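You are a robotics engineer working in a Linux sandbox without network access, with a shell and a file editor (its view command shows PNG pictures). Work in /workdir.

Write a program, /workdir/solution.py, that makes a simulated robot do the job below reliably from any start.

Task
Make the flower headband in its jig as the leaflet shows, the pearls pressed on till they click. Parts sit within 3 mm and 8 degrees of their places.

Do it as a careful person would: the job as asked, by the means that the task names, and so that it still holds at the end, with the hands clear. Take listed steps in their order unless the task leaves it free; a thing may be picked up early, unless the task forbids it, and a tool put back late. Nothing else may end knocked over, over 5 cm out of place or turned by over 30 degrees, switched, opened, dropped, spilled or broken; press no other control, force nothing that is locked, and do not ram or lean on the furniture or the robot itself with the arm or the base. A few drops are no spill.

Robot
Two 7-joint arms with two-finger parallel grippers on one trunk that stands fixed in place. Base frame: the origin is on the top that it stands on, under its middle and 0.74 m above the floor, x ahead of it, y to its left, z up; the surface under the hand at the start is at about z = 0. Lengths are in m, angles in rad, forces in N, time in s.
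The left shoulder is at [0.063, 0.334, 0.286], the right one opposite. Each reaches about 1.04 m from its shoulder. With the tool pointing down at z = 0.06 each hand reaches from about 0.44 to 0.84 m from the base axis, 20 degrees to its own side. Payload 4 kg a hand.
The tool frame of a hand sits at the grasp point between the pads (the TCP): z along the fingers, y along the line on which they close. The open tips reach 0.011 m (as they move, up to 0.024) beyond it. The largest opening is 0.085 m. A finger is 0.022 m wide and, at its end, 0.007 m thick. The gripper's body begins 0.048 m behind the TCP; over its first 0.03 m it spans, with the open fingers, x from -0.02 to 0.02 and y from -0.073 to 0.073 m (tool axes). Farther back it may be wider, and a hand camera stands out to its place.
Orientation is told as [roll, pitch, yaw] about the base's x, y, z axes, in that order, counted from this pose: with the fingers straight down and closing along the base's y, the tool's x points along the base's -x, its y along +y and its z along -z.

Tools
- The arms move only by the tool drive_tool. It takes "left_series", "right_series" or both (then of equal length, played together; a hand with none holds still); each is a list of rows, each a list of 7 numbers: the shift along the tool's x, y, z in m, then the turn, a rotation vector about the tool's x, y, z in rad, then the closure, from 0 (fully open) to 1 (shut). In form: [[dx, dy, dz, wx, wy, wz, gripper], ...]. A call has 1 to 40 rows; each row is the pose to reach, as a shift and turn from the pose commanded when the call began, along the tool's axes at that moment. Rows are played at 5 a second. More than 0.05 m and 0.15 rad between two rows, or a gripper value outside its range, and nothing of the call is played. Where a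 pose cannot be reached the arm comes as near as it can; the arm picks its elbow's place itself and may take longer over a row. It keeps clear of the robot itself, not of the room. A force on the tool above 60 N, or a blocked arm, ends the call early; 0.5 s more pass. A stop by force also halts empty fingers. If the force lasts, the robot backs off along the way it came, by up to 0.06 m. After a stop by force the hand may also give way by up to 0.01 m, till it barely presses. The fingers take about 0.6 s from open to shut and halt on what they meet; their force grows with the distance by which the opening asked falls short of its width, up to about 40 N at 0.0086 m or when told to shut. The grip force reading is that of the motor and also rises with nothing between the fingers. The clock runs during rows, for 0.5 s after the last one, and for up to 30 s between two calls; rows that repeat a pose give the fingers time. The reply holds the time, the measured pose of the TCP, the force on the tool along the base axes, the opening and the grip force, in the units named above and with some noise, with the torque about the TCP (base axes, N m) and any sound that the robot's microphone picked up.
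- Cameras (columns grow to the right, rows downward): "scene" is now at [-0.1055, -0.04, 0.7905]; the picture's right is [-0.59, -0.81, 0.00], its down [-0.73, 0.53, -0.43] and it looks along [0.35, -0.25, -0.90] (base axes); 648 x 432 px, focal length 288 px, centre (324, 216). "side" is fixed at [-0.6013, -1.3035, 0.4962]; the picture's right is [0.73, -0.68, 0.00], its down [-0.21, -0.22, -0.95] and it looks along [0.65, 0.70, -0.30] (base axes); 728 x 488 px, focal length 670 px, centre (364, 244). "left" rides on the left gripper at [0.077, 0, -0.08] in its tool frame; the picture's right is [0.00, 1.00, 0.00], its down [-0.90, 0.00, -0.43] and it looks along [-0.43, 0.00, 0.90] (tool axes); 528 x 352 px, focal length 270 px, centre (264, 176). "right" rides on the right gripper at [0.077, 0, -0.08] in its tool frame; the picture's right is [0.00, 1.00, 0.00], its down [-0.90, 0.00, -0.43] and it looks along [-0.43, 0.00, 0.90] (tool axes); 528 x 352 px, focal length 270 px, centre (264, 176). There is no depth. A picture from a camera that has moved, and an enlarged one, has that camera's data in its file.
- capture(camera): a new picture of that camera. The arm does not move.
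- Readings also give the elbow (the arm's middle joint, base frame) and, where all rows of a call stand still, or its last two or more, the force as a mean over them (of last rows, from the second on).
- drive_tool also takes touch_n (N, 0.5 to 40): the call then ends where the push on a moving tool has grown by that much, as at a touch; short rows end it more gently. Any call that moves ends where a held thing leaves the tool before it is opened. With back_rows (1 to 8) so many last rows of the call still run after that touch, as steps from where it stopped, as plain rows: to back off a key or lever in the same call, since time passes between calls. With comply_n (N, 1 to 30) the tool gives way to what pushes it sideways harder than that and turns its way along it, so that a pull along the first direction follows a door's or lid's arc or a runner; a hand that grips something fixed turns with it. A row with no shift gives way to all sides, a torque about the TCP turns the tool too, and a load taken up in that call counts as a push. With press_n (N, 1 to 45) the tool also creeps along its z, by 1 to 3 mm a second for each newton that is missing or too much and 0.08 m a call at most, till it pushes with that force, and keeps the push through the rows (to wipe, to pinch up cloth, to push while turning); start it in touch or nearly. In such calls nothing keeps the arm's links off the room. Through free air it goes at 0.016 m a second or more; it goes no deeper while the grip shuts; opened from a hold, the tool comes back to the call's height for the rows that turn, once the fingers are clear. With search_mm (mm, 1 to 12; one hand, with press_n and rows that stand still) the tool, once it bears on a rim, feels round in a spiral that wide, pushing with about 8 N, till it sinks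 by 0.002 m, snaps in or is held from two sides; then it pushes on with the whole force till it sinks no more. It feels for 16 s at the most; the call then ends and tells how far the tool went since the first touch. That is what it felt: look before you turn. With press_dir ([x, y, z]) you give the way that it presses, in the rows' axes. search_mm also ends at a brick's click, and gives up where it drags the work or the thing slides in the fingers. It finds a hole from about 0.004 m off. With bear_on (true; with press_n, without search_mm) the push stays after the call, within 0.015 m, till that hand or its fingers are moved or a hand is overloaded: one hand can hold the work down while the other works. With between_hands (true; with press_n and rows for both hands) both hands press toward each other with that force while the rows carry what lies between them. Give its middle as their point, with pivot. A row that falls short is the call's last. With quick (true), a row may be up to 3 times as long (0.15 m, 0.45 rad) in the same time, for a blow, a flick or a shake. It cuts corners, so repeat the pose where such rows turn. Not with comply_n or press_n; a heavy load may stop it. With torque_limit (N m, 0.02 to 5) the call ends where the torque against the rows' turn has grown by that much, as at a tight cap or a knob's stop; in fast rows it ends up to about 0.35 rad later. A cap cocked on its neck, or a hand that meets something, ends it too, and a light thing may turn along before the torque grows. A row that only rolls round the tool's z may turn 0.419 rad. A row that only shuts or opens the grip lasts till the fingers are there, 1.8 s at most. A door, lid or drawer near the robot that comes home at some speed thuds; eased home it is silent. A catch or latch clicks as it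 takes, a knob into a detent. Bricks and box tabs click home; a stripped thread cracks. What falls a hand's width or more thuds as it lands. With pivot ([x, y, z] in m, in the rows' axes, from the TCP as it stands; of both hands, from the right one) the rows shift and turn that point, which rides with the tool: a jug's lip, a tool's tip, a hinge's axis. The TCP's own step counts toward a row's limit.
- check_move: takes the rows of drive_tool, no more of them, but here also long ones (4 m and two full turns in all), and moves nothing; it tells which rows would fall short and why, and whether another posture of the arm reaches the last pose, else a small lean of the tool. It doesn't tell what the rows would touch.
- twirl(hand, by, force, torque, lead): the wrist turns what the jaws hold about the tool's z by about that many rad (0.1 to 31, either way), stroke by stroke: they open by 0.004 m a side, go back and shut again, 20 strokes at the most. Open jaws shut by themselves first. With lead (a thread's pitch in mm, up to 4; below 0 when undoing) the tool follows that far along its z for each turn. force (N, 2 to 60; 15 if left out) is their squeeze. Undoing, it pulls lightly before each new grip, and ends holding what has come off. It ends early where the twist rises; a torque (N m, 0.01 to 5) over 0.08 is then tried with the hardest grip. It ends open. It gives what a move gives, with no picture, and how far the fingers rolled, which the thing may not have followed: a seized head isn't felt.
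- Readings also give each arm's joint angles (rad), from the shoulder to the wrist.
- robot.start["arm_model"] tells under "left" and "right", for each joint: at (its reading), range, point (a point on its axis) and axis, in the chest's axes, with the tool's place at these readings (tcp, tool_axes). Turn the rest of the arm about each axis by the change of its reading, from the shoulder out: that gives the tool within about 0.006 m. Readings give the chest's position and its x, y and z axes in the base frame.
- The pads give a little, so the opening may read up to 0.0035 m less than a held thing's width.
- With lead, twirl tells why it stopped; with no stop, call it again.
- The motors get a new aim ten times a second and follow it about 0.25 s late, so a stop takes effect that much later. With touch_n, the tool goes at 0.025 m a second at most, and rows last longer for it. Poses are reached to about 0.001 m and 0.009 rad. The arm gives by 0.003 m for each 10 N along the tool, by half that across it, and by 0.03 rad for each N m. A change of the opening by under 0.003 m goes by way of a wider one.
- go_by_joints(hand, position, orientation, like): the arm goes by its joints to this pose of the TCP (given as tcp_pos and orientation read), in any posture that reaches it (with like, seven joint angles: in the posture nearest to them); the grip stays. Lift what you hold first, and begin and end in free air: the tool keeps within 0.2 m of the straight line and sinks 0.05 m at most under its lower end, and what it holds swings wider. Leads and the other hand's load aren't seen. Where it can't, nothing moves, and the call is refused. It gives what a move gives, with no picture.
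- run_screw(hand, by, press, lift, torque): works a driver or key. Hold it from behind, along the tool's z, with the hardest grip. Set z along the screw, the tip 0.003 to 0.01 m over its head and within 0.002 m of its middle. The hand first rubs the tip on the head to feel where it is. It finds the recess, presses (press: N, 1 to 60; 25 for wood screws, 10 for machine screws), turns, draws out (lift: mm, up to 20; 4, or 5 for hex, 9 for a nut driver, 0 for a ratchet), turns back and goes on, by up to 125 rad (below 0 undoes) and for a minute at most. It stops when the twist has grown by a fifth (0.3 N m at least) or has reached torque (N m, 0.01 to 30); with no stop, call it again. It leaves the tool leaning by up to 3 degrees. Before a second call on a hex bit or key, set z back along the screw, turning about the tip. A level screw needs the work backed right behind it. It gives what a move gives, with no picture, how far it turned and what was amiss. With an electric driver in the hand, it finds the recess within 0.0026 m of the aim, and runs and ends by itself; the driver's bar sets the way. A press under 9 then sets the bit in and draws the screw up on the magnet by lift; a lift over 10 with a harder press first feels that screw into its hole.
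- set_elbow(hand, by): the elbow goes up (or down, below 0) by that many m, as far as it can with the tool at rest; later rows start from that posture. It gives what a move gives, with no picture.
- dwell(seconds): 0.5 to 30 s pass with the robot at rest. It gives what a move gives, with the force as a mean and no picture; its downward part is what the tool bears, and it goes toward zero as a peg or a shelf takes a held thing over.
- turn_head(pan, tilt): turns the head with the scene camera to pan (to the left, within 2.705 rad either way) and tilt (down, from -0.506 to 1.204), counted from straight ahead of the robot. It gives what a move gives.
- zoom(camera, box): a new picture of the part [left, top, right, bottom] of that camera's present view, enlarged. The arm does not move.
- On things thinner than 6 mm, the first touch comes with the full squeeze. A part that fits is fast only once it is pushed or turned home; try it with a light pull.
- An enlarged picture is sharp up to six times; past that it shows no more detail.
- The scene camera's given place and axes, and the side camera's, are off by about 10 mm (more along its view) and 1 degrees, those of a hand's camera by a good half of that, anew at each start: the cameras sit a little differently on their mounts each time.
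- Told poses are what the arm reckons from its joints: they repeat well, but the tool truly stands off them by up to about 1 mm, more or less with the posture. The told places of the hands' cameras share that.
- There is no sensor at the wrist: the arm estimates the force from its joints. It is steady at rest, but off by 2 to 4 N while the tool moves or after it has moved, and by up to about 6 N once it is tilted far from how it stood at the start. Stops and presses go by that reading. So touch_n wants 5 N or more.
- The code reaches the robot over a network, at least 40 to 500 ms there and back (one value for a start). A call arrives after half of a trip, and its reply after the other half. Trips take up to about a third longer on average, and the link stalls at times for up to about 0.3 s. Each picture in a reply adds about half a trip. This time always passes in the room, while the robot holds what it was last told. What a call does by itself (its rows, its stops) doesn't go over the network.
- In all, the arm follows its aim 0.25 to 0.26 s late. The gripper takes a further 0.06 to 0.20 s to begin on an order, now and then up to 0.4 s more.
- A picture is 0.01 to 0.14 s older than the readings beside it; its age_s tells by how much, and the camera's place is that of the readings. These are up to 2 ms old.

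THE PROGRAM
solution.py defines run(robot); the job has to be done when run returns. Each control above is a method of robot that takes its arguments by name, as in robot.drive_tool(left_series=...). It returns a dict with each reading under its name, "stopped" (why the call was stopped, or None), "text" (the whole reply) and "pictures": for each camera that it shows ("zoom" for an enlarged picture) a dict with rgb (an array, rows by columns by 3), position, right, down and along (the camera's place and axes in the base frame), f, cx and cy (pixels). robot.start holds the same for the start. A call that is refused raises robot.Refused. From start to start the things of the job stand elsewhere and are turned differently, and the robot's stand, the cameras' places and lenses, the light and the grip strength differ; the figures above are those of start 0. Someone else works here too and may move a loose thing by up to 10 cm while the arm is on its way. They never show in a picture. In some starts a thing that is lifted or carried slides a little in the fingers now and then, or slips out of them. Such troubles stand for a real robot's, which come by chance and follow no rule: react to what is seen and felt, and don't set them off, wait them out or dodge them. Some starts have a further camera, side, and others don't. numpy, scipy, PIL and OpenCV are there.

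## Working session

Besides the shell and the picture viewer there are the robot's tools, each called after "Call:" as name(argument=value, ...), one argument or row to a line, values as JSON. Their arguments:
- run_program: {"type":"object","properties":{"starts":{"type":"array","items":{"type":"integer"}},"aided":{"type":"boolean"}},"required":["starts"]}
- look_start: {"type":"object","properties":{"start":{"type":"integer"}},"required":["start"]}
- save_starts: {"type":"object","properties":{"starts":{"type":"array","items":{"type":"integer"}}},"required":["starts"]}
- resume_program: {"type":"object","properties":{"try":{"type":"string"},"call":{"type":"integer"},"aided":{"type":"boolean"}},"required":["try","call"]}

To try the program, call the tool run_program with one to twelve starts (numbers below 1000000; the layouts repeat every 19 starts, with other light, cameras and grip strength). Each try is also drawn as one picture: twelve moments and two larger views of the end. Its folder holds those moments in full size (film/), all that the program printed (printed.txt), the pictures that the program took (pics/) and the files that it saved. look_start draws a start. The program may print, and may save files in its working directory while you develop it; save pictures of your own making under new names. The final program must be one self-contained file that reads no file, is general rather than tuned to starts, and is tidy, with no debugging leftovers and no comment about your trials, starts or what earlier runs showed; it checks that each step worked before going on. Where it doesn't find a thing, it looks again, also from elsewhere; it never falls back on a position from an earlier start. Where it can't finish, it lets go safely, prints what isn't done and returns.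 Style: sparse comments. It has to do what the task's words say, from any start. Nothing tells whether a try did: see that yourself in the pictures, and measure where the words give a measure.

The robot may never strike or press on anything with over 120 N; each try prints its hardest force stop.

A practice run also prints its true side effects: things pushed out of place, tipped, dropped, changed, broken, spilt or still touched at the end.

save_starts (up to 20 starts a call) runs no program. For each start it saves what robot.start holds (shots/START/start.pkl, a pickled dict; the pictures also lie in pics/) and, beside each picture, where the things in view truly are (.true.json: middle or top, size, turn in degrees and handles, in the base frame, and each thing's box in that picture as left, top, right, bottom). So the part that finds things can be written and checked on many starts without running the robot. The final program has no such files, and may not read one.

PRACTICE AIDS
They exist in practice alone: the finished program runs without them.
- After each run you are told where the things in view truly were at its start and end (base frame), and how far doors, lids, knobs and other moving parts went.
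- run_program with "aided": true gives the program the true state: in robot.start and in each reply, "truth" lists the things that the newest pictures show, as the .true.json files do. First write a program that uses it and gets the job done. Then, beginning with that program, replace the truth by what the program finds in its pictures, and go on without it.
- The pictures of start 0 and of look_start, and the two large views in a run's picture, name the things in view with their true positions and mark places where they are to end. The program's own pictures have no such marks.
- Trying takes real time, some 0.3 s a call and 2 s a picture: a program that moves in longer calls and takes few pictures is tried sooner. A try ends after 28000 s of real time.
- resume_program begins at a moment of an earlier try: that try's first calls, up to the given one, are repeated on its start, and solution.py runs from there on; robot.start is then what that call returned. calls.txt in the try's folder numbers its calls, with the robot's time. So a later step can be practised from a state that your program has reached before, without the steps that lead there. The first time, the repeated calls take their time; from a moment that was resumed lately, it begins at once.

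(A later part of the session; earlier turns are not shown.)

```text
#910 SCORE ban 0.7/-0/0/0; blu 0.7/-0/0/0; pur 1.4/-0/0/0; gre 1.4/-0/0/0; yel 1.5/-0/0/0; yel 1.4/-0/0/0; pin 1.4/-0/0/0; whi 1.4/-0/0/0; pea 1.5/-0/0/0; pea 1.4/-0/0/0; pea 56.6/-6/0/0
#910 END todo=1 real=2071s cpu=92s

start 23: the program ran to its end; ended at 1029 s after 771 calls; force stops 0; side effects: none; picture: runs/021_start23/film.png
truly, at the start (base frame, m): headband middle [0.196, 0.304, 0.019], turned -1.0 degrees; leaf ring middle [0.312, -0.243, 0.023], turned -107.0 degrees; large petal ring middle [0.226, -0.287, 0.023], turned -107.0 degrees; small petal ring middle [0.332, -0.178, 0.023], turned -107.0 degrees; medium petal ring middle [0.266, -0.157, 0.023], turned -107.0 degrees; small petal ring middle [0.292, -0.308, 0.023], turned -107.0 degrees; medium petal ring middle [0.396, -0.198, 0.023], turned -107.0 degrees; small petal ring middle [0.246, -0.222, 0.023], turned -107.0 degrees; snap pearl middle [0.373, 0.237, 0.027], turned 104.0 degrees; snap pearl middle [0.385, 0.189, 0.027], turned 104.0 degrees; snap pearl middle [0.398, 0.141, 0.027], turned 104.0 degrees; leaflet middle [0.584, 0.058, 0.133], turned -93.0 degrees; pearl board middle [0.385, 0.189, 0.012], turned -76.0 degrees; petal board middle [0.309, -0.242, 0.013], turned -107.0 degrees; screw finial middle [0.382, 0.515, 0.03], turned 90.0 degrees; barrel bead middle [0.334, 0.515, 0.028], turned -90.0 degrees
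truly, at the end (base frame, m): headband middle [0.293, 0.025, 0.031], turned -90.0 degrees; leaf ring middle [0.348, 0.025, 0.029], turned -134.0 degrees; large petal ring middle [0.348, 0.025, 0.035], turned -90.0 degrees; small petal ring middle [0.348, 0.026, 0.041], turned -89.0 degrees; medium petal ring middle [0.326, 0.078, 0.029], turned -90.0 degrees; small petal ring middle [0.326, 0.079, 0.035], turned -90.0 degrees; medium petal ring middle [0.326, -0.028, 0.029], turned -89.0 degrees; small petal ring middle [0.326, -0.028, 0.035], turned -89.0 degrees; snap pearl middle [0.326, 0.079, 0.045], turned 74.0 degrees; snap pearl middle [0.348, 0.025, 0.051], turned -97.0 degrees; snap pearl middle [0.327, -0.028, 0.045], turned 75.0 degrees
ay [-0.86  0.5   0.  ]
#177 UNWIND left [ 0.01 -0.65  1.01  1.64  0.56  1.84 -2.06]
#179     -> [-1.8  -0.06  0.11  1.62  0.01  1.58 -1.21] 247.3
#184 found green at [-29.77   0.13   3.  ] tilt 0 (true 180, off [0.12 0.62 0.  ])
#185 FACE green 180 seen True 
#193 relay green right tip 90 [-8.    0.   26.65]
#218 dragged green at [-8.22  0.28 26.65] tilt 90 (true 70, off [ 9.67 -0.16  0.65]) way [-0.86  0.5   0.  ]
#239 found green at [-28.16   3.82   3.  ] tilt 0 (true 0, off [0.73 0.32 0.  ])
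#240 FACE green 0 seen False 
#273 relay yellow right tip 90 [-8.  0. 16.]
#297 dragged yellow at [-8.22  0.28 16.  ] tilt 90 (true 180, off [ 4.67 -7.16 13.  ]) way [-0.86  0.5   0.  ]
#313 found yellow at [-12.87   8.47   3.  ] tilt 0 (true 180, off [-0.    1.02  0.  ])
#314 FACE yellow 180 seen True 
#318 relay yellow left tip 90 [-8.  0. 16.]
#346 dragged yellow at [-8.  0. 16.] tilt 90 (true 0, off [ 3.9   0.56 13.  ]) way [-0.71 -0.7  -0.  ]
#363 UNWIND right [-0.24 -0.44  1.11  1.64  0.39  1.69 -1.76]
#365     -> [-1.78 -0.07  0.13  1.62  0.01  1.58 -1.21] 518.1
#370 found yellow at [-12.93  -0.39   3.  ] tilt 0 (true 0, off [-1.03  0.15  0.  ])
#371 FACE yellow 0 seen False 
#451 relay white left tip 90 [-8.  0. 16.]
#477 dragged white at [-8.  0. 16.] tilt 90 (true 180, off [-7.1   9.56 13.  ]) way [-0.71 -0.7  -0.  ]
#493 UNWIND left [-2.87  0.83 -2.21  1.6   0.71  2.    0.09]
#495     -> [-1.73 -0.07  0.19  1.62  0.01  1.58  1.19] 698.3
#500 found white at [-1.27 -9.08  3.  ] tilt 0 (true 180, off [-0.34  0.5   0.  ])
#501 FACE white 180 seen True 
#502 relay white left tip 90 [-8.  0. 16.]
#528 dragged white at [-8.  0. 16.] tilt 90 (true 51, off [ 4.9  10.56  3.  ]) way [-0.71 -0.7  -0.  ]
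#545 found white at [-12.17  -7.96   3.  ] tilt 0 (true 0, off [-0.25  0.59  0.  ])
#546 FACE white 0 seen False 
#633 FAULT pearl middle late
#636 pearl (middle): it slipped out of the fingers; looking again
#667 found pearl at [129.75  55.83  -4.75] tilt 101 (true 100, off [-0.55  0.86 -0.75])
#668 relay pearl left tip 67 [-7.59  0.47  7.91]
#708 UNWIND left [-2.88  0.82 -2.2   1.6   0.71  1.99  0.1 ]
#710     -> [-1.89 -0.07  0.03  1.62  0.    1.58  1.2 ] 956.6
#724 found pearl at [-11.57  -5.61   4.8 ] tilt 0 (true 0, off [-0.65 -0.06 -2.2 ])
#771 SCORE ban 1.3/-0/-0/0; blu 0.6/-0/1/0; pur 1.5/-0/-0/0; gre 1.4/-0/1/0; yel 0.6/-0/1/0; yel 0.9/-0/-0/0; pin 1.4/-0/-0/0; whi 1.1/-0/1/0; pea 1.6/-0/0/0; pea 0.9/-0/0/0; pea 1.4/-0/0/0
#771 END todo=0 real=1655s cpu=61s

start 26: the program ran to its end; ended at 2908 s after 2272 calls; force stops 0; side effects: none; picture: runs/021_start26/film.png
truly, at the start (base frame, m): headband middle [0.214, 0.283, 0.019], turned 155.0 degrees; leaf ring middle [0.278, -0.249, 0.023], turned -82.0 degrees; large petal ring middle [0.219, -0.326, 0.023], turned -82.0 degrees; small petal ring middle [0.269, -0.181, 0.023], turned -82.0 degrees; medium petal ring middle [0.2, -0.191, 0.023], turned -82.0 degrees; small petal ring middle [0.287, -0.316, 0.023], turned -82.0 degrees; medium petal ring middle [0.335, -0.172, 0.023], turned -82.0 degrees; small petal ring middle [0.209, -0.258, 0.023], turned -82.0 degrees; snap pearl middle [0.384, 0.349, 0.027], turned 99.0 degrees; snap pearl middle [0.391, 0.3, 0.027], turned 99.0 degrees; snap pearl middle [0.399, 0.25, 0.027], turned 99.0 degrees; pearl board middle [0.391, 0.3, 0.012], turned -81.0 degrees; leaflet middle [0.57, 0.017, 0.133], turned -80.0 degrees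; petal board middle [0.275, -0.249, 0.013], turned -82.0 degrees; screw finial middle [0.382, 0.515, 0.03], turned 90.0 degrees; round bead middle [0.382, 0.565, 0.028], turned -90.0 degrees
truly, at the end (base frame, m): headband middle [0.291, 0.025, 0.031], turned -90.0 degrees; leaf ring middle [0.346, 0.026, 0.029], turned -89.0 degrees; large petal ring middle [0.346, 0.026, 0.035], turned -30.0 degrees; small petal ring middle [0.346, 0.026, 0.041], turned -46.0 degrees; medium petal ring middle [0.324, 0.079, 0.029], turned -17.0 degrees; small petal ring middle [0.325, -0.028, 0.035], turned -90.0 degrees; medium petal ring middle [0.325, -0.028, 0.029], turned -90.0 degrees; small petal ring middle [0.324, 0.079, 0.035], turned -29.0 degrees; snap pearl middle [0.324, 0.079, 0.045], turned 175.0 degrees; snap pearl middle [0.474, 0.01, 0.007], turned 89.0 degrees; snap pearl middle [0.325, -0.028, 0.045], turned 84.0 degrees
-5.  ] tilt 0 (true 0, off [0.98 0.2  0.  ])
#1407 dragged pearl at [193.49 -19.79  -5.  ] tilt 0 (true 0, off [-9.02 -0.8   0.  ]) way [ 0.97  0.25 -0.  ]
#1411 UNWIND left [-2.98  0.72 -2.1   1.59  0.64  1.9   0.25]
#1413     -> [-1.9  -0.06  0.03  1.62  0.01  1.58  1.2 ] 1590.8
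#1475 found pearl at [203.64 -17.95  -5.  ] tilt 0 (true 0, off [1.11 0.15 0.  ])
#1482 dragged pearl at [203.64 -17.95  -5.  ] tilt 0 (true 32, off [ 4.11  2.15 -2.  ]) way [-0.97 -0.25  0.  ]
#1486 UNWIND left [-3.01  0.68 -2.08  1.59  0.62  1.87  0.3 ]
#1488     -> [-1.87 -0.06  0.04  1.62  0.01  1.59  1.2 ] 1695.2
#1575 found pearl at [201.09 -19.07  -5.  ] tilt 0 (true 0, off [0.57 0.01 0.  ])
#1575 dragged pearl at [201.09 -19.07  -5.  ] tilt 0 (true 0, off [0.57 0.01 0.  ]) way [0. 0. 0.]
#1579 UNWIND right [-2.24 -0.06 -0.29  1.6  -0.02  1.59 -0.9 ]
#1581     -> [-2.02 -0.06 -0.09  1.61 -0.01  1.58 -0.92] 1841.0
#1693 found pearl at [200.88 -19.22  -5.  ] tilt 0 (true 0, off [ 0.37 -0.14  0.  ])
#1704 dragged pearl at [200.88 -19.22  -5.  ] tilt 0 (true 39, off [ 3.37  0.86 -2.  ]) way [-0.97 -0.25  0.  ]
#1708 UNWIND right [ 0.01 -0.66  1.    1.64  0.57  1.85 -1.8 ]
#1710     -> [-1.78 -0.07  0.13  1.62  0.01  1.58 -0.94] 2056.4
#1808 found pearl at [203.74 -18.41  -5.  ] tilt 0 (true 0, off [ 0.22 -0.3   0.  ])
#1808 pearl (middle): no hand can take it to its place; looking again
#1812 UNWIND left [-3.    0.7  -2.09  1.59  0.63  1.88  0.28]
#1814     -> [-1.89 -0.06  0.03  1.61  0.    1.59  1.2 ] 2207.0
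#1814 UNWIND right [ 0.58  0.09  2.64  1.63 -0.04  1.59 -0.79]
#1816     -> [-1.86 -0.06  0.06  1.62  0.    1.58 -0.93] 2215.2
#1995 found pearl at [203.48 -17.66  -5.  ] tilt 0 (true 0, off [-0.05  0.44  0.  ])
#1995 pearl (middle): no hand can take it to its place; looking again
#2093 found pearl at [203.46 -18.35  -5.  ] tilt 0 (true 0, off [-0.06 -0.25  0.  ])
#2093 pearl (middle): no hand can take it to its place; looking again
#2097 UNWIND left [-2.87  0.82 -2.2   1.6   0.71  1.99  0.11]
#2099     -> [-1.89 -0.06  0.04  1.62  0.    1.58  1.21] 2643.5
#2099 UNWIND right [-0.03 -0.62  1.03  1.64  0.54  1.81 -1.74]
#2101     -> [-1.79 -0.07  0.12  1.63  0.01  1.58 -0.94] 2649.8
#2268 Stopped: no pearl part was found. Not done: pearl (middle)
#2271 SCORE ban 1.6/-0/-1/0; blu 1.6/-0/-1/0; pur 1.5/-0/0/0; gre 1.5/-0/0/0; yel 1.6/-0/-1/0; yel 1.5/-0/0/0; pin 1.5/-0/-1/0; whi 1.5/-0/-2/0; pea 1.6/-0/0/0; pea 1.5/-0/0/0; pea 57.2/-6/0/0
#2271 END todo=1 real=4236s cpu=268s

start 27: the program ran to its end; ended at 878 s after 641 calls; force stops 0; side effects: none; picture: runs/021_start27/film.png
truly, at the start (base frame, m): headband middle [0.19, -0.104, 0.019], turned 43.0 degrees; leaf ring middle [0.238, -0.635, 0.023], turned -115.0 degrees; large petal ring middle [0.147, -0.668, 0.023], turned -115.0 degrees; small petal ring middle [0.267, -0.574, 0.023], turned -115.0 degrees; medium petal ring middle [0.204, -0.545, 0.023], turned -115.0 degrees; small petal ring middle [0.21, -0.697, 0.023], turned -115.0 degrees; medium petal ring middle [0.328, -0.602, 0.023], turned -115.0 degrees; small petal ring middle [0.176, -0.606, 0.023], turned -115.0 degrees; snap pearl middle [0.432, -0.095, 0.027], turned 96.0 degrees; snap pearl middle [0.437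, -0.144, 0.027], turned 96.0 degrees; snap pearl middle [0.442, -0.194, 0.027], turned 96.0 degrees; pearl board middle [0.437, -0.144, 0.012], turned -84.0 degrees; screw finial middle [0.382, 0.115, 0.03], turned 90.0 degrees; barrel bead middle [0.334, 0.115, 0.028], turned -90.0 degrees; spacer bead middle [0.286, 0.115, 0.024], turned -90.0 degrees; round bead middle [0.382, 0.165, 0.028], turned -90.0 degrees
truly, at the end (base frame, m): headband middle [0.292, -0.376, 0.031], turned -90.0 degrees; leaf ring middle [0.271, -0.382, 0.015], turned -92.0 degrees; large petal ring middle [0.147, -0.668, 0.023], turned -115.0 degrees; small petal ring middle [0.267, -0.574, 0.023], turned -115.0 degrees; medium petal ring middle [0.326, -0.323, 0.029], turned -18.0 degrees; small petal ring middle [0.21, -0.697, 0.023], turned -115.0 degrees; medium petal ring middle [0.326, -0.43, 0.029], turned -161.0 degrees; small petal ring middle [0.176, -0.606, 0.023], turned -115.0 degrees; snap pearl middle [0.432, -0.095, 0.027], turned 96.0 degrees; snap pearl middle [0.437, -0.144, 0.027], turned 96.0 degrees; snap pearl middle [0.442, -0.194, 0.027], turned 96.0 degrees
t of the fingers; looking again
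#429 found green at [-21.93  -1.92   3.  ] tilt 0
#430 FACE green None seen True 
#431 relay green right tip 90 [-8.    0.   26.65]
#439 green (middle): it slipped out of the fingers; looking again
#450 UNWIND right [-2.15 -0.05 -0.2   1.6  -0.02  1.59  1.23]
#452     -> [-1.93 -0.06  0.01  1.61 -0.01  1.59  1.22] 633.5
#456 found green at [-22.22  -4.13   3.  ] tilt 0
#462 dragged green at [-22.22  -4.13   3.  ] tilt 0 (true 180, off [-14.67  -4.22   0.  ]) way [0.97 0.26 0.  ]
#472 UNWIND right [-3.06  0.62 -2.01  1.58  0.56  1.81  0.39]
#474     -> [-1.99 -0.05 -0.07  1.61 -0.01  1.59  1.21] 670.4
#479 found green at [-6.44  1.45  3.  ] tilt 0 (true 180, off [0.1  0.38 0.  ])
#488 dragged green at [-6.44  1.45  3.  ] tilt 0 (true 180, off [-13.9   10.38   0.  ]) way [ 0.87 -0.5   0.  ]
#510 straightened band jig
#519 UNWIND right [-3.05  0.64 -2.04  1.58  0.58  1.84  0.36]
#521     -> [-1.85 -0.06  0.07  1.61  0.01  1.59  1.19] 742.7
#526 found green at [ 9.79 -9.01  3.  ] tilt 0 (true 180, off [ 1.35 -0.07  0.  ])
#527 FACE green 180 seen True 
#528 relay green right tip 90 [-8.    0.   26.65]
#536 green (middle): it slipped out of the fingers; looking again
#554 found green at [  7.3  -10.21   3.  ] tilt 0 (true 180, off [ 0.85 -0.27  0.  ])
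#555 FACE green 180 seen True 
#556 relay green right tip 90 [-8.    0.   26.65]
#564 green (middle): it slipped out of the fingers; looking again
#577 found green at [ 4.32 -8.35  3.  ] tilt 0 (true 180, off [ 1.88 -0.41  0.  ])
#583 dragged green at [ 4.32 -8.35  3.  ] tilt 0 (true 180, off [16.88 -9.41  0.  ]) way [-0.87  0.5  -0.  ]
#599 found green at [-11.48   1.01   3.  ] tilt 0 (true 180, off [ 1.06 -0.07  0.  ])
#600 FACE green 180 seen True 
#601 relay green right tip 90 [-8.    0.   26.65]
#610 green (middle): it slipped out of the fingers; looking again
#624 found green at [-11.52   4.08   3.  ] tilt 0 (true 180, off [1.02 0.   0.  ])
#630 dragged green at [-11.52   4.08   3.  ] tilt 0 (true 180, off [-10.98  11.     0.  ]) way [ 0.71 -0.71  0.  ]
#638 Stopped: the green part would not go on. Not done: green (middle), yellow (right), yellow (left), pink (middle), white (middle), pearl (right), pearl (left), pearl (middle)
#641 SCORE ban 1.8/0/-0/0; blu 1.8/0/1/0; pur 1.7/0/-0/0; gre 77.9/-14/-2/180; yel 157.4/-12/-25/0; yel 259.5/-12/-25/0; pin 355.6/-12/-25/0; whi 215.1/-18/20/0; pea 261.2/-18/0/0; pea 171.8/-18/0/0; pea 203.7/-24/0/0
#641 END todo=8 real=1424s cpu=65s

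start 28: the program ran to its end; ended at 652 s after 477 calls; force stops 0; side effects: none; picture: runs/021_start28/film.png
truly, at the start (base frame, m): headband middle [0.133, 0.145, 0.019], turned -18.0 degrees; leaf ring middle [0.299, -0.363, 0.023], turned -95.0 degrees; large petal ring middle [0.224, -0.424, 0.023], turned -95.0 degrees; small petal ring middle [0.305, -0.295, 0.023], turned -95.0 degrees; medium petal ring middle [0.236, -0.289, 0.023], turned -95.0 degrees; small petal ring middle [0.293, -0.431, 0.023], turned -95.0 degrees; medium petal ring middle [0.372, -0.301, 0.023], turned -95.0 degrees; small petal ring middle [0.23, -0.357, 0.023], turned -95.0 degrees; snap pearl middle [0.372, 0.198, 0.027], turned 91.0 degrees; snap pearl middle [0.373, 0.148, 0.027], turned 91.0 degrees; snap pearl middle [0.373, 0.098, 0.027], turned 91.0 degrees; leaflet middle [0.572, -0.146, 0.133], turned -101.0 degrees; petal board middle [0.296, -0.363, 0.013], turned -95.0 degrees; pearl board middle [0.373, 0.148, 0.012], turned -89.0 degrees
truly, at the end (base frame, m): headband middle [0.292, -0.076, 0.031], turned -90.0 degrees; leaf ring middle [0.347, -0.075, 0.029], turned -90.0 degrees; large petal ring middle [0.347, -0.076, 0.035], turned -30.0 degrees; small petal ring middle [0.347, -0.075, 0.041], turned 1.0 degrees; medium petal ring middle [0.325, -0.022, 0.029], turned -90.0 degrees; small petal ring middle [0.325, -0.022, 0.035], turned -30.0 degrees; medium petal ring middle [0.326, -0.129, 0.029], turned -90.0 degrees; small petal ring middle [0.325, -0.129, 0.035], turned -90.0 degrees; snap pearl middle [0.326, -0.129, 0.045], turned 75.0 degrees; snap pearl middle [0.347, -0.075, 0.051], turned 75.0 degrees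; snap pearl middle [0.326, -0.022, 0.045], turned 91.0 degrees
#56 UNWIND right [-1.75 -0.07  0.15  1.62  0.01  1.58 -1.21]
#58     -> [-1.75 -0.07  0.15  1.62  0.01  1.58 -1.21] 87.8
#58 no flip it found no way there; nothing moved
#254 relay white left tip 90 [-8.  0. 16.]
#282 dragged white at [-8.43 -0.54 16.  ] tilt 90 (true 180, off [10.26 -0.98 13.  ]) way [-0.97 -0.26 -0.  ]
#298 UNWIND left [-2.87  0.82 -2.19  1.6   0.71  1.99  0.11]
#300     -> [-1.93 -0.05 -0.01  1.62  0.    1.58  1.2 ] 435.1
#300 UNWIND right [-2.88  0.8  -2.19  1.59  0.7   1.99  0.11]
#302     -> [-1.95 -0.07 -0.03  1.61  0.    1.59  1.2 ] 443.7
#307 found white at [-19.22  -1.19   3.  ] tilt 0 (true 180, off [-0.52 -1.61  0.  ])
#308 FACE white 180 seen True 
#313 relay white right tip 90 [-8.  0. 16.]
#337 dragged white at [-8.  0. 16.] tilt 90 (true 52, off [ 8.7  -5.44  2.  ]) way [-0.71  0.71  0.  ]
#354 found white at [-19.21   8.96   3.  ] tilt 0 (true 0, off [-0.49 -0.47  0.  ])
#355 FACE white 0 seen False 
#476 SCORE ban 0.6/-0/0/0; blu 1.0/-0/0/0; pur 0.2/-0/0/0; gre 0.7/-0/0/0; yel 0.0/-0/0/0; yel 0.2/-0/0/0; pin 0.5/-0/0/0; whi 0.7/-0/1/0; pea 1.0/-0/0/0; pea 0.8/-0/0/0; pea 0.7/-0/0/0
#476 END todo=0 real=1222s cpu=37s

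start 29: the program ran to its end; ended at 1218 s after 816 calls; force stops 0; side effects: none; picture: runs/021_start29/film.png
truly, at the start (base frame, m): headband middle [0.173, 0.173, 0.019], turned -176.0 degrees; leaf ring middle [0.315, -0.465, 0.023], turned -122.0 degrees; large petal ring middle [0.221, -0.486, 0.023], turned -122.0 degrees; small petal ring middle [0.351, -0.407, 0.023], turned -122.0 degrees; medium petal ring middle [0.292, -0.371, 0.023], turned -122.0 degrees; small petal ring middle [0.279, -0.523, 0.023], turned -122.0 degrees; medium petal ring middle [0.408, -0.442, 0.023], turned -122.0 degrees; small petal ring middle [0.256, -0.429, 0.023], turned -122.0 degrees; snap pearl middle [0.394, 0.011, 0.027], turned 101.0 degrees; snap pearl middle [0.403, -0.038, 0.027], turned 101.0 degrees; snap pearl middle [0.413, -0.087, 0.027], turned 101.0 degrees; leaflet middle [0.599, -0.232, 0.133], turned -96.0 degrees; petal board middle [0.313, -0.463, 0.013], turned -122.0 degrees; pearl board middle [0.403, -0.038, 0.012], turned -79.0 degrees
truly, at the end (base frame, m): headband middle [0.292, -0.176, 0.031], turned -90.0 degrees; leaf ring middle [0.347, -0.176, 0.029], turned -45.0 degrees; large petal ring middle [0.346, -0.176, 0.035], turned -30.0 degrees; small petal ring middle [0.347, -0.176, 0.041], turned -137.0 degrees; medium petal ring middle [0.325, -0.122, 0.029], turned -91.0 degrees; small petal ring middle [0.326, -0.229, 0.035], turned -29.0 degrees; medium petal ring middle [0.326, -0.229, 0.029], turned -90.0 degrees; small petal ring middle [0.325, -0.122, 0.035], turned 149.0 degrees; snap pearl middle [0.325, -0.229, 0.045], turned 71.0 degrees; snap pearl middle [0.347, -0.176, 0.051],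 turned -33.0 degrees; snap pearl middle [0.325, -0.122, 0.045], turned 100.0 degrees
 1.64  0.2   1.61  0.54]
#239     -> [-1.75 -0.07  0.17  1.62  0.01  1.58  0.8 ] 373.9
#244 found yellow at [-15.92  15.5    3.  ] tilt 0 (true 180, off [-0.15  1.17  0.  ])
#245 FACE yellow 180 seen True 
#246 relay yellow left tip 90 [-8.  0. 16.]
#270 dragged yellow at [-8.48  0.33 16.  ] tilt 90 (true 0, off [21.39  4.05 13.  ]) way [-1.    0.01  0.  ]
#289 UNWIND left [-2.81  0.87 -2.25  1.6   0.74  2.05 -0.16]
#291     -> [-2.06 -0.06 -0.13  1.61 -0.    1.59  1.03] 464.5
#296 found yellow at [-31.76  -1.49   3.  ] tilt 0 (true 0, off [-0.88  1.07  0.  ])
#297 FACE yellow 0 seen False 
#351 relay white right tip 90 [-8.  0. 16.]
#377 dragged white at [-8.  0. 16.] tilt 90 (true 126, off [ 2.87 -8.28  2.  ]) way [ 0.01  1.   -0.  ]
#394 found white at [-17.14  13.58   3.  ] tilt 0 (true 180, off [-0.37  1.24  0.  ])
#395 FACE white 180 seen True 
#396 relay white right tip 90 [-8.  0. 16.]
#422 dragged white at [-8.  0. 16.] tilt 90 (true 52, off [ 5.87 -8.28  3.  ]) way [-0.49  0.87 -0.  ]
#461 straightened band jig
#477 found white at [-13.27   6.48   3.  ] tilt 0 (true 0, off [-0.45  1.17  0.  ])
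#478 FACE white 0 seen False 
#513 FAULT pearl right late
#516 pearl (right): it slipped out of the fingers; looking again
#610 found pearl at [-101.31  -21.84   -5.06] tilt 96 (true 96, off [-0.29  1.25 -1.06])
#612 relay pearl left tip 67 [-7.83 -0.51  7.96]
#648 UNWIND left [-2.92  0.77 -2.15  1.6   0.68  1.94 -2.23]
#650     -> [-2.   -0.05 -0.09  1.61  0.    1.59 -1.2 ] 972.4
#650 UNWIND right [-0.26 -0.41  1.12  1.64  0.38  1.68 -1.73]
#652     -> [-1.77 -0.07  0.14  1.62  0.01  1.58 -1.21] 978.7
#666 found pearl at [-9.21  4.28  7.  ] tilt 0 (true 0, off [-0.37  1.    0.  ])
#676 FAULT pearl middle late
#679 pearl (middle): it slipped out of the fingers; looking again
#704 UNWIND left [-2.15 -0.06 -0.21  1.61 -0.01  1.58 -1.08]
#706     -> [-1.98 -0.06 -0.05  1.62 -0.    1.58 -1.09] 1054.6
#720 found pearl at [-15.59  -7.02   7.33] tilt 98 (true 96, off [-0.67  0.65 -0.67])
#721 relay pearl left tip 67 [-7.84 -0.55  7.94]
#757 UNWIND left [-2.85  0.84 -2.22  1.6   0.72  2.01 -0.96]
#759     -> [-2.1  -0.06 -0.16  1.62 -0.01  1.58  0.19] 1139.6
#773 found pearl at [-10.04   6.68   7.  ] tilt 0 (true 0, off [-1.22  1.39  0.  ])
#816 SCORE ban 1.8/-0/-0/0; blu 1.7/-0/-0/0; pur 1.6/-0/-1/0; gre 2.3/-0/-0/0; yel 1.7/-0/1/0; yel 1.6/-0/-1/0; pin 2.5/-0/-0/0; whi 2.3/-0/-2/0; pea 1.8/-0/0/0; pea 1.6/-0/0/0; pea 2.3/-0/0/0
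#816 END todo=0 real=1842s cpu=72s

start 30: the program ran to its end; ended at 1370 s after 923 calls; force stops 0; side effects: none; picture: runs/021_start30/film.png
truly, at the start (base frame, m): headband middle [0.249, 0.43, 0.019], turned -56.0 degrees; leaf ring middle [0.196, -0.134, 0.023], turned -72.0 degrees; large petal ring middle [0.152, -0.22, 0.023], turned -72.0 degrees; small petal ring middle [0.175, -0.069, 0.023], turned -72.0 degrees; medium petal ring middle [0.11, -0.091, 0.023], turned -72.0 degrees; small petal ring middle [0.218, -0.198, 0.023], turned -72.0 degrees; medium petal ring middle [0.239, -0.048, 0.023], turned -72.0 degrees; small petal ring middle [0.131, -0.155, 0.023], turned -72.0 degrees; snap pearl middle [0.395, 0.447, 0.027], turned 98.0 degrees; snap pearl middle [0.402, 0.397, 0.027], turned 98.0 degrees; snap pearl middle [0.409, 0.348, 0.027], turned 98.0 degrees; screw finial middle [0.382, 0.615, 0.03], turned 90.0 degrees; barrel bead middle [0.334, 0.615, 0.028], turned -90.0 degrees; round bead middle [0.382, 0.665, 0.028], turned -90.0 degrees; leaflet middle [0.556, 0.076, 0.133], turned -87.0 degrees; spacer bead middle [0.334, 0.665, 0.024], turned -90.0 degrees
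truly, at the end (base frame, m): headband middle [0.292, 0.125, 0.031], turned -91.0 degrees; leaf ring middle [0.347, 0.125, 0.029], turned -46.0 degrees; large petal ring middle [0.347, 0.125, 0.035], turned -30.0 degrees; small petal ring middle [0.347, 0.125, 0.041], turned -45.0 degrees; medium petal ring middle [0.326, 0.179, 0.029], turned -19.0 degrees; small petal ring middle [0.326, 0.178, 0.035], turned -30.0 degrees; medium petal ring middle [0.325, 0.071, 0.029], turned -18.0 degrees; small petal ring middle [0.325, 0.071, 0.035], turned -31.0 degrees; snap pearl middle [0.326, 0.178, 0.045], turned 133.0 degrees; snap pearl middle [0.325, 0.071, 0.045], turned 37.0 degrees; snap pearl middle [0.457, 0.043, 0.007], turned 72.0 degrees
the fingers; looking again
#319 UNWIND right [-0.01 -0.65  1.01  1.64  0.56  1.84 -2.05]
#321     -> [-1.8  -0.06  0.12  1.62  0.01  1.59 -1.2 ] 400.9
#335 found pearl at [-23.16  37.79   8.08] tilt 95 (true 96, off [0.04 0.73 0.08])
#341 dragged pearl at [-23.16  37.79   8.08] tilt 95 (true 91, off [-1.96  8.73  0.08]) way [ 0.26 -0.97  0.  ]
#373 found pearl at [-19.22  27.56   7.76] tilt 100 (true 100, off [-0.02  0.5  -0.24])
#374 relay pearl right tip 0 [-7.39 -0.89  6.8 ]
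#412 UNWIND right [-2.88  0.82 -2.19  1.6   0.7   1.99 -0.03]
#414     -> [-2.03 -0.05 -0.09  1.61 -0.    1.58  1.07] 524.8
#428 found pearl at [-6.68 -1.05  7.5 ] tilt 98 (true 100, off [ 0.52  0.88 -0.5 ])
#429 relay pearl left tip 67 [-7.75  0.51  7.94]
#478 found pearl at [-11.95  -6.47   7.  ] tilt 0 (true 0, off [0.25 1.46 0.  ])
#505 FOOT
#505 relay pearl left tip 0 [169.93 -80.96   2.  ]
#521 pearl (middle): made-up; looking again
#525 UNWIND left [-2.95  0.74 -2.13  1.59  0.66  1.93  0.21]
#527     -> [-2.   -0.06 -0.07  1.62  0.    1.58  1.21] 686.6
#542 found pearl at [171.3  -81.27  -5.  ] tilt 0 (true 0, off [0.52 0.7  0.  ])
#549 dragged pearl at [171.3  -81.27  -5.  ] tilt 0 (true 17, off [ 2.52  0.7  -1.  ]) way [-1.  0.  0.]
#553 UNWIND left [-2.98  0.71 -2.1   1.6   0.64  1.89  0.25]
#555     -> [-1.87 -0.06  0.05  1.62  0.01  1.58  1.2 ] 745.8
#570 found pearl at [170.9  -81.12  -5.  ] tilt 0 (true 0, off [0.12 0.85 0.  ])
#570 pearl (middle): no hand can take it to its place; looking again
#574 UNWIND left [-2.36 -0.05 -0.4   1.6  -0.02  1.59 -1.1 ]
#576     -> [-1.88 -0.06  0.04  1.62  0.    1.58 -1.14] 783.0
#591 found pearl at [170.82 -81.05  -5.  ] tilt 0 (true 0, off [0.04 0.92 0.  ])
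#591 pearl (middle): no hand can take it to its place; looking again
#595 UNWIND left [-2.9   0.79 -2.17  1.59  0.69  1.97  0.14]
#597     -> [-1.95 -0.06 -0.02  1.62 -0.    1.58  1.21] 823.2
#612 found pearl at [170.9  -81.13  -5.  ] tilt 0 (true 0, off [0.12 0.84 0.  ])
#619 dragged pearl at [170.9  -81.13  -5.  ] tilt 0 (true 0, off [-15.88   1.84   0.  ]) way [ 1. -0. -0.]
#623 UNWIND left [-3.    0.7  -2.09  1.6   0.63  1.87  0.27]
#625     -> [-1.85 -0.06  0.07  1.63  0.01  1.58  1.2 ] 881.9
#920 Stopped: no pearl part was found. Not done: pearl (middle)
#923 SCORE ban 0.6/0/-1/0; blu 1.6/0/-0/0; pur 0.6/0/-1/0; gre 1.0/0/-1/0; yel 1.6/0/-1/0; yel 1.5/0/-0/0; pin 1.0/0/-0/0; whi 1.0/0/-0/0; pea 1.6/0/0/0; pea 1.5/0/0/0; pea 56.2/-6/0/0
#923 END todo=1 real=2045s cpu=111s

start 31: the program ran to its end; ended at 1282 s after 1033 calls; force stops 0; side effects: none; picture: runs/021_start31/film.png
truly, at the start (base frame, m): headband middle [0.108, -0.176, 0.019], turned -26.0 degrees; leaf ring middle [0.279, -0.637, 0.023], turned -69.0 degrees; large petal ring middle [0.238, -0.725, 0.023], turned -69.0 degrees; small petal ring middle [0.255, -0.573, 0.023], turned -69.0 degrees; medium petal ring middle [0.191, -0.598, 0.023], turned -69.0 degrees; small petal ring middle [0.303, -0.701, 0.023], turned -69.0 degrees; medium petal ring middle [0.318, -0.55, 0.023], turned -69.0 degrees; small petal ring middle [0.214, -0.661, 0.023], turned -69.0 degrees; snap pearl middle [0.355, -0.073, 0.027], turned 86.0 degrees; snap pearl middle [0.352, -0.123, 0.027], turned 86.0 degrees; snap pearl middle [0.348, -0.173, 0.027], turned 86.0 degrees; screw finial middle [0.382, 0.115, 0.03], turned 90.0 degrees; pearl board middle [0.352, -0.123,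 0.012], turned -94.0 degrees; round bead middle [0.382, 0.165, 0.028], turned -90.0 degrees; barrel bead middle [0.334, 0.115, 0.028], turned -90.0 degrees; petal board middle [0.276, -0.638, 0.013], turned -69.0 degrees
truly, at the end (base frame, m): headband middle [0.293, -0.375, 0.031], turned -89.0 degrees; leaf ring middle [0.348, -0.374, 0.029], turned 1.0 degrees; large petal ring middle [0.348, -0.374, 0.035], turned -30.0 degrees; small petal ring middle [0.348, -0.374, 0.041], turned -90.0 degrees; medium petal ring middle [0.326, -0.321, 0.029], turned -17.0 degrees; small petal ring middle [0.327, -0.428, 0.035], turned -89.0 degrees; medium petal ring middle [0.327, -0.428, 0.029], turned -17.0 degrees; small petal ring middle [0.326, -0.32, 0.035], turned -90.0 degrees; snap pearl middle [0.327, -0.428, 0.045], turned -65.0 degrees; snap pearl middle [0.348, -0.374, 0.051], turned 43.0 degrees; snap pearl middle [0.326, -0.321, 0.045], turned 56.0 degrees
t 90 (true 53, off [-1.76 -7.74  3.  ]) way [0. 1. 0.]
#412 found yellow at [-7.5   8.57  3.  ] tilt 0 (true 0, off [-0.26  0.83  0.  ])
#413 FACE yellow 0 seen False 
#467 relay white right tip 90 [-8.  0. 16.]
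#494 dragged white at [-8.  0. 16.] tilt 90 (true 123, off [-3.76 -7.74  2.  ]) way [0. 1. 0.]
#511 found white at [-4.47 10.38  3.  ] tilt 0 (true 180, off [-0.23  0.64  0.  ])
#512 FACE white 180 seen True 
#516 relay white right tip 90 [-8.  0. 16.]
#544 dragged white at [-8.  0. 16.] tilt 90 (true 59, off [-2.76 -6.74  2.  ]) way [0.26 0.97 0.  ]
#561 found white at [-5.78 14.16  3.  ] tilt 0 (true 0, off [-0.54  0.42  0.  ])
#562 FACE white 0 seen False 
#601 FAULT pearl right late
#604 pearl (right): it slipped out of the fingers; looking again
#621 UNWIND left [ 0.   -0.64  1.02  1.64  0.56  1.84 -1.28]
#623     -> [-1.86 -0.06  0.05  1.62  0.01  1.59 -0.43] 836.9
#636 found pearl at [28.98 34.13  7.3 ] tilt 96 (true 96, off [ 0.21  0.4  -0.7 ])
#642 dragged pearl at [28.98 34.13  7.3 ] tilt 96 (true 128, off [ 6.21  6.4  -0.7 ]) way [-0.71 -0.71 -0.  ]
#658 UNWIND right [-2.35 -0.05 -0.39  1.6  -0.02  1.59  1.24]
#660     -> [-1.98 -0.05 -0.06  1.61 -0.01  1.59  1.21] 880.7
#673 found pearl at [23.39 27.32  6.85] tilt 134 (true 133, off [ 0.63  0.59 -0.15])
#674 relay pearl right tip 0 [-8.51 -0.6   6.23]
#717 found pearl at [-8.5  -1.99  6.57] tilt 137 (true 133, off [-0.26  0.27 -0.43])
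#718 relay pearl right tip 0 [-8.66  0.34  6.19]
#724 pearl (right): the fingers met something; looking again
#740 UNWIND right [-2.35 -0.05 -0.39  1.61 -0.02  1.58  1.24]
#742     -> [-2.   -0.06 -0.07  1.61 -0.01  1.58  1.21] 971.7
#756 found pearl at [-8.37 -2.18  6.92] tilt 133 (true 133, off [-0.12  0.07 -0.08])
#757 relay pearl right tip 0 [-7.51 -0.64  6.25]
#800 found pearl at [-7.17 -1.72  7.12] tilt 134 (true 133, off [0.07 0.54 0.12])
#801 relay pearl right tip 34 [-8.7  -0.83  6.81]
#845 found pearl at [-8.86 -0.48  7.52] tilt 101 (true 100, off [ 0.38 -0.22 -0.48])
#846 relay pearl right tip 0 [-7.39 -0.89  6.78]
#890 found pearl at [-8.06 -2.52  7.61] tilt 98 (true 100, off [ 0.18 -0.26 -0.39])
#891 relay pearl right tip 67 [-7.73  0.51  7.94]
#937 found pearl at [-9.9  -5.44  7.  ] tilt 0 (true 0, off [0.34 0.81 0.  ])
#1033 SCORE ban 1.0/-0/1/0; blu 1.4/-0/1/0; pur 0.5/-0/1/0; gre 1.0/-0/1/0; yel 1.4/-0/1/0; yel 1.3/-0/-0/0; pin 1.0/-0/-0/0; whi 1.0/-0/-0/0; pea 1.4/-0/0/0; pea 0.5/-0/0/0; pea 1.0/-0/0/0
#1033 END todo=0 real=2016s cpu=97s

start 34: the program ran to its end; ended at 3194 s after 1826 calls; force stops 0; side effects: none; picture: runs/021_start34/film.png
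truly, at the start (base frame, m): headband middle [0.197, -0.148, 0.019], turned 146.0 degrees; leaf ring middle [0.219, -0.656, 0.023], turned -80.0 degrees; large petal ring middle [0.163, -0.735, 0.023], turned -80.0 degrees; small petal ring middle [0.207, -0.589, 0.023], turned -80.0 degrees; medium petal ring middle [0.139, -0.601, 0.023], turned -80.0 degrees; small petal ring middle [0.23, -0.723, 0.023], turned -80.0 degrees; medium petal ring middle [0.273, -0.578, 0.023], turned -80.0 degrees; small petal ring middle [0.151, -0.668, 0.023], turned -80.0 degrees; snap pearl middle [0.385, -0.092, 0.027], turned 80.0 degrees; snap pearl middle [0.376, -0.141, 0.027], turned 80.0 degrees; snap pearl middle [0.367, -0.191, 0.027], turned 80.0 degrees; petal board middle [0.216, -0.657, 0.013], turned -80.0 degrees; screw finial middle [0.382, 0.115, 0.03], turned 90.0 degrees; round bead middle [0.382, 0.165, 0.028], turned -90.0 degrees; barrel bead middle [0.334, 0.115, 0.028], turned -90.0 degrees; pearl board middle [0.376, -0.141, 0.012], turned -100.0 degrees
truly, at the end (base frame, m): headband middle [0.292, -0.375, 0.031], turned -91.0 degrees; leaf ring middle [0.348, -0.376, 0.029], turned -1.0 degrees; large petal ring middle [0.348, -0.375, 0.035], turned -31.0 degrees; small petal ring middle [0.348, -0.375, 0.041], turned 89.0 degrees; medium petal ring middle [0.327, -0.322, 0.029], turned -19.0 degrees; small petal ring middle [0.326, -0.322, 0.035], turned -91.0 degrees; medium petal ring middle [0.325, -0.428, 0.029], turned -91.0 degrees; small petal ring middle [0.325, -0.429, 0.035], turned -31.0 degrees; snap pearl middle [0.327, -0.322, 0.045], turned -178.0 degrees; snap pearl middle [0.325, -0.429, 0.045], turned 35.0 degrees; snap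 pearl middle [0.505, -0.459, 0.007], turned 75.0 degrees
] tilt 134 (true 133, off [ 0.21  1.44 -1.02])
#617 relay pearl left tip 0 [-7.22  0.11  6.23]
#663 found pearl at [-5.78  0.38  6.38] tilt 135 (true 133, off [ 0.44  0.44 -0.62])
#667 relay pearl right tip 35 [-8.24  1.06  6.81]
#673 pearl (left): the fingers met something; looking again
#691 UNWIND left [-0.66 -0.21  1.03  1.65  0.18  1.6  -1.44]
#693     -> [-1.8  -0.07  0.12  1.63  0.01  1.58 -1.2 ] 1102.6
#710 found pearl at [-5.86  0.5   6.45] tilt 135 (true 133, off [ 0.37  0.56 -0.55])
#711 relay pearl left tip 0 [-7.77  0.75  6.23]
#749 UNWIND left [-2.98  0.72 -2.12  1.59  0.64  1.9  -0.15]
#751     -> [-1.9  -0.07  0.02  1.62  0.    1.59  0.81] 1200.3
#767 found pearl at [-6.45  1.06  6.24] tilt 132 (true 133, off [-0.22  1.12 -0.76])
#768 relay pearl left tip 32 [-7.72 -1.05  6.81]
#810 UNWIND left [-1.9  -0.06  0.03  1.62  0.    1.58  0.81]
#812     -> [-1.89 -0.06  0.03  1.62  0.    1.58  0.81] 1298.3
#828 found pearl at [-2.94  1.51  6.94] tilt 98 (true 96, off [ 0.29  0.56 -1.06])
#832 relay pearl right tip 67 [-7.73  0.51  7.94]
#879 found pearl at [-8.79 -8.37  7.  ] tilt 0 (true 0, off [-0.6  0.7  0. ])
#907 FOOT
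#907 relay pearl right tip 0 [215.64 -79.17   2.  ]
#926 pearl (middle): made-up; looking again
#1087 found pearl at [216.77 -81.45  -5.  ] tilt 0 (true 0, off [-0.43  1.47  0.  ])
#1094 dragged pearl at [216.77 -81.45  -5.  ] tilt 0 (true 22, off [ 3.57  1.47 -2.  ]) way [-1.   -0.01 -0.  ]
#1097 UNWIND left [-2.88  0.82 -2.2   1.6   0.7   1.99  0.1 ]
#1099     -> [-2.   -0.06 -0.07  1.62 -0.01  1.58  1.21] 1837.8
#1214 found pearl at [217.26 -81.5   -5.  ] tilt 0 (true 0, off [-0.93  0.43  0.  ])
#1214 pearl (middle): no hand can take it to its place; looking again
#1323 found pearl at [217.53 -81.79  -5.  ] tilt 0 (true 0, off [-0.66  0.13  0.  ])
#1323 pearl (middle): no hand can take it to its place; looking again
#1555 found pearl at [217.64 -81.36  -5.  ] tilt 0 (true 0, off [-0.55  0.57  0.  ])
#1561 dragged pearl at [217.64 -81.36  -5.  ] tilt 0 (true 0, off [-18.55   1.57   0.  ]) way [1.   0.01 0.  ]
#1564 UNWIND right [-2.58 -0.05 -0.6   1.61 -0.03  1.58 -1.14]
#1566     -> [-1.96 -0.06 -0.02  1.62 -0.01  1.57 -1.19] 2742.2
#1822 Stopped: no pearl part was found. Not done: pearl (middle)
#1826 SCORE ban 0.9/-0/-1/0; blu 1.0/-0/-1/0; pur 2.1/-0/-1/0; gre 1.9/-0/-1/0; yel 0.7/-0/-1/0; yel 1.1/-0/-1/0; pin 1.8/-0/-1/0; whi 1.8/-0/-1/0; pea 0.7/-0/0/0; pea 2.1/-0/0/0; pea 56.7/-6/0/0
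#1826 END todo=1 real=4116s cpu=208s

start 37: the program ran to its end; ended at 722 s after 505 calls; force stops 0; side effects: none; picture: runs/021_start37/film.png
truly, at the start (base frame, m): headband middle [0.16, 0.142, 0.019], turned -125.0 degrees; leaf ring middle [0.279, -0.323, 0.023], turned -114.0 degrees; large petal ring middle [0.189, -0.357, 0.023], turned -114.0 degrees; small petal ring middle [0.307, -0.261, 0.023], turned -114.0 degrees; medium petal ring middle [0.243, -0.233, 0.023], turned -114.0 degrees; small petal ring middle [0.252, -0.385, 0.023], turned -114.0 degrees; medium petal ring middle [0.368, -0.288, 0.023], turned -114.0 degrees; small petal ring middle [0.216, -0.295, 0.023], turned -114.0 degrees; snap pearl middle [0.401, 0.169, 0.027], turned 83.0 degrees; snap pearl middle [0.395, 0.119, 0.027], turned 83.0 degrees; snap pearl middle [0.389, 0.069, 0.027], turned 83.0 degrees; leaflet middle [0.575, 0.0, 0.133], turned -81.0 degrees; petal board middle [0.276, -0.322, 0.013], turned -114.0 degrees; pearl board middle [0.395, 0.119, 0.012], turned -97.0 degrees
truly, at the end (base frame, m): headband middle [0.292, -0.074, 0.031], turned -90.0 degrees; leaf ring middle [0.347, -0.074, 0.029], turned -134.0 degrees; large petal ring middle [0.347, -0.074, 0.035], turned -90.0 degrees; small petal ring middle [0.347, -0.074, 0.041], turned -90.0 degrees; medium petal ring middle [0.325, -0.021, 0.029], turned -89.0 degrees; small petal ring middle [0.325, -0.128, 0.035], turned -149.0 degrees; medium petal ring middle [0.326, -0.128, 0.029], turned -90.0 degrees; small petal ring middle [0.325, -0.021, 0.035], turned -89.0 degrees; snap pearl middle [0.326, -0.128, 0.045], turned 91.0 degrees; snap pearl middle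 [0.325, -0.021, 0.045], turned 38.0 degrees; snap pearl middle [0.347, -0.074, 0.051], turned 68.0 degrees
#162 relay yellow left tip 90 [-8.  0. 16.]
#187 dragged yellow at [-7.66 -0.18 16.  ] tilt 90 (true 180, off [14.94 12.99 13.  ]) way [-0.97 -0.25  0.  ]
#208 UNWIND right [-0.74 -0.17  1.    1.64  0.14  1.59 -0.52]
#210     -> [-1.83 -0.07  0.08  1.62  0.01  1.58 -0.34] 315.6
#215 found yellow at [-21.39 -12.87   3.  ] tilt 0 (true 180, off [1.28 0.21 0.  ])
#216 FACE yellow 180 seen True 
#217 relay yellow left tip 90 [-8.  0. 16.]
#241 dragged yellow at [-7.66 -0.18 16.  ] tilt 90 (true 0, off [13.94  7.99 13.  ]) way [-1.    0.01  0.  ]
#255 found yellow at [-20.6   -8.18   3.  ] tilt 0 (true 0, off [ 1.04 -0.09  0.  ])
#256 FACE yellow 0 seen False 
#369 FAULT pearl right late
#372 pearl (right): it slipped out of the fingers; looking again
#390 UNWIND left [-2.86  0.83 -2.2   1.6   0.71  2.    0.1 ]
#392     -> [-1.89 -0.06  0.03  1.62  0.    1.58  1.21] 570.8
#406 found pearl at [ 83.49 -11.21  39.01] tilt 0 (true 0, off [ 1.15 -0.49  0.01])
#505 SCORE ban 1.0/-0/-0/0; blu 0.3/-0/-0/0; pur 0.7/-0/1/0; gre 0.7/-0/1/0; yel 1.3/-0/1/0; yel 0.7/-0/1/0; pin 0.7/-0/-0/0; whi 0.7/-0/-0/0; pea 0.3/-0/0/0; pea 0.7/-0/0/0; pea 0.7/-0/0/0
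#505 END todo=0 real=1324s cpu=42s
```

```bash
cd /workdir && cat dev/build.sh && sh dev/build.sh final && wc -l solution.py src/* && cp -r src src_v6a && ls runs | tail -15
```

```text
cd /workdir; cat src/[a-y]_*.py > dev/sol.py
if [ "$1" = dev ]; then cat dev/sol.py dev/tail.py > solution.py; fi
if [ "$1" = fault ]; then cat dev/sol.py dev/tail.py dev/fault.py > solution.py; fi
if [ "$1" = final ]; then cp dev/sol.py solution.py; fi
  1712 solution.py
   144 src/a_head.py
   315 src/b_view.py
   241 src/c_fit.py
   159 src/d_arm.py
   210 src/e_plan.py
   643 src/f_job.py
  3424 total
020_start30
020_start33
020_start35
021_start19
021_start20
021_start22
021_start23
021_start26
021_start27
021_start28
021_start29
021_start30
021_start31
021_start34
021_start37
```

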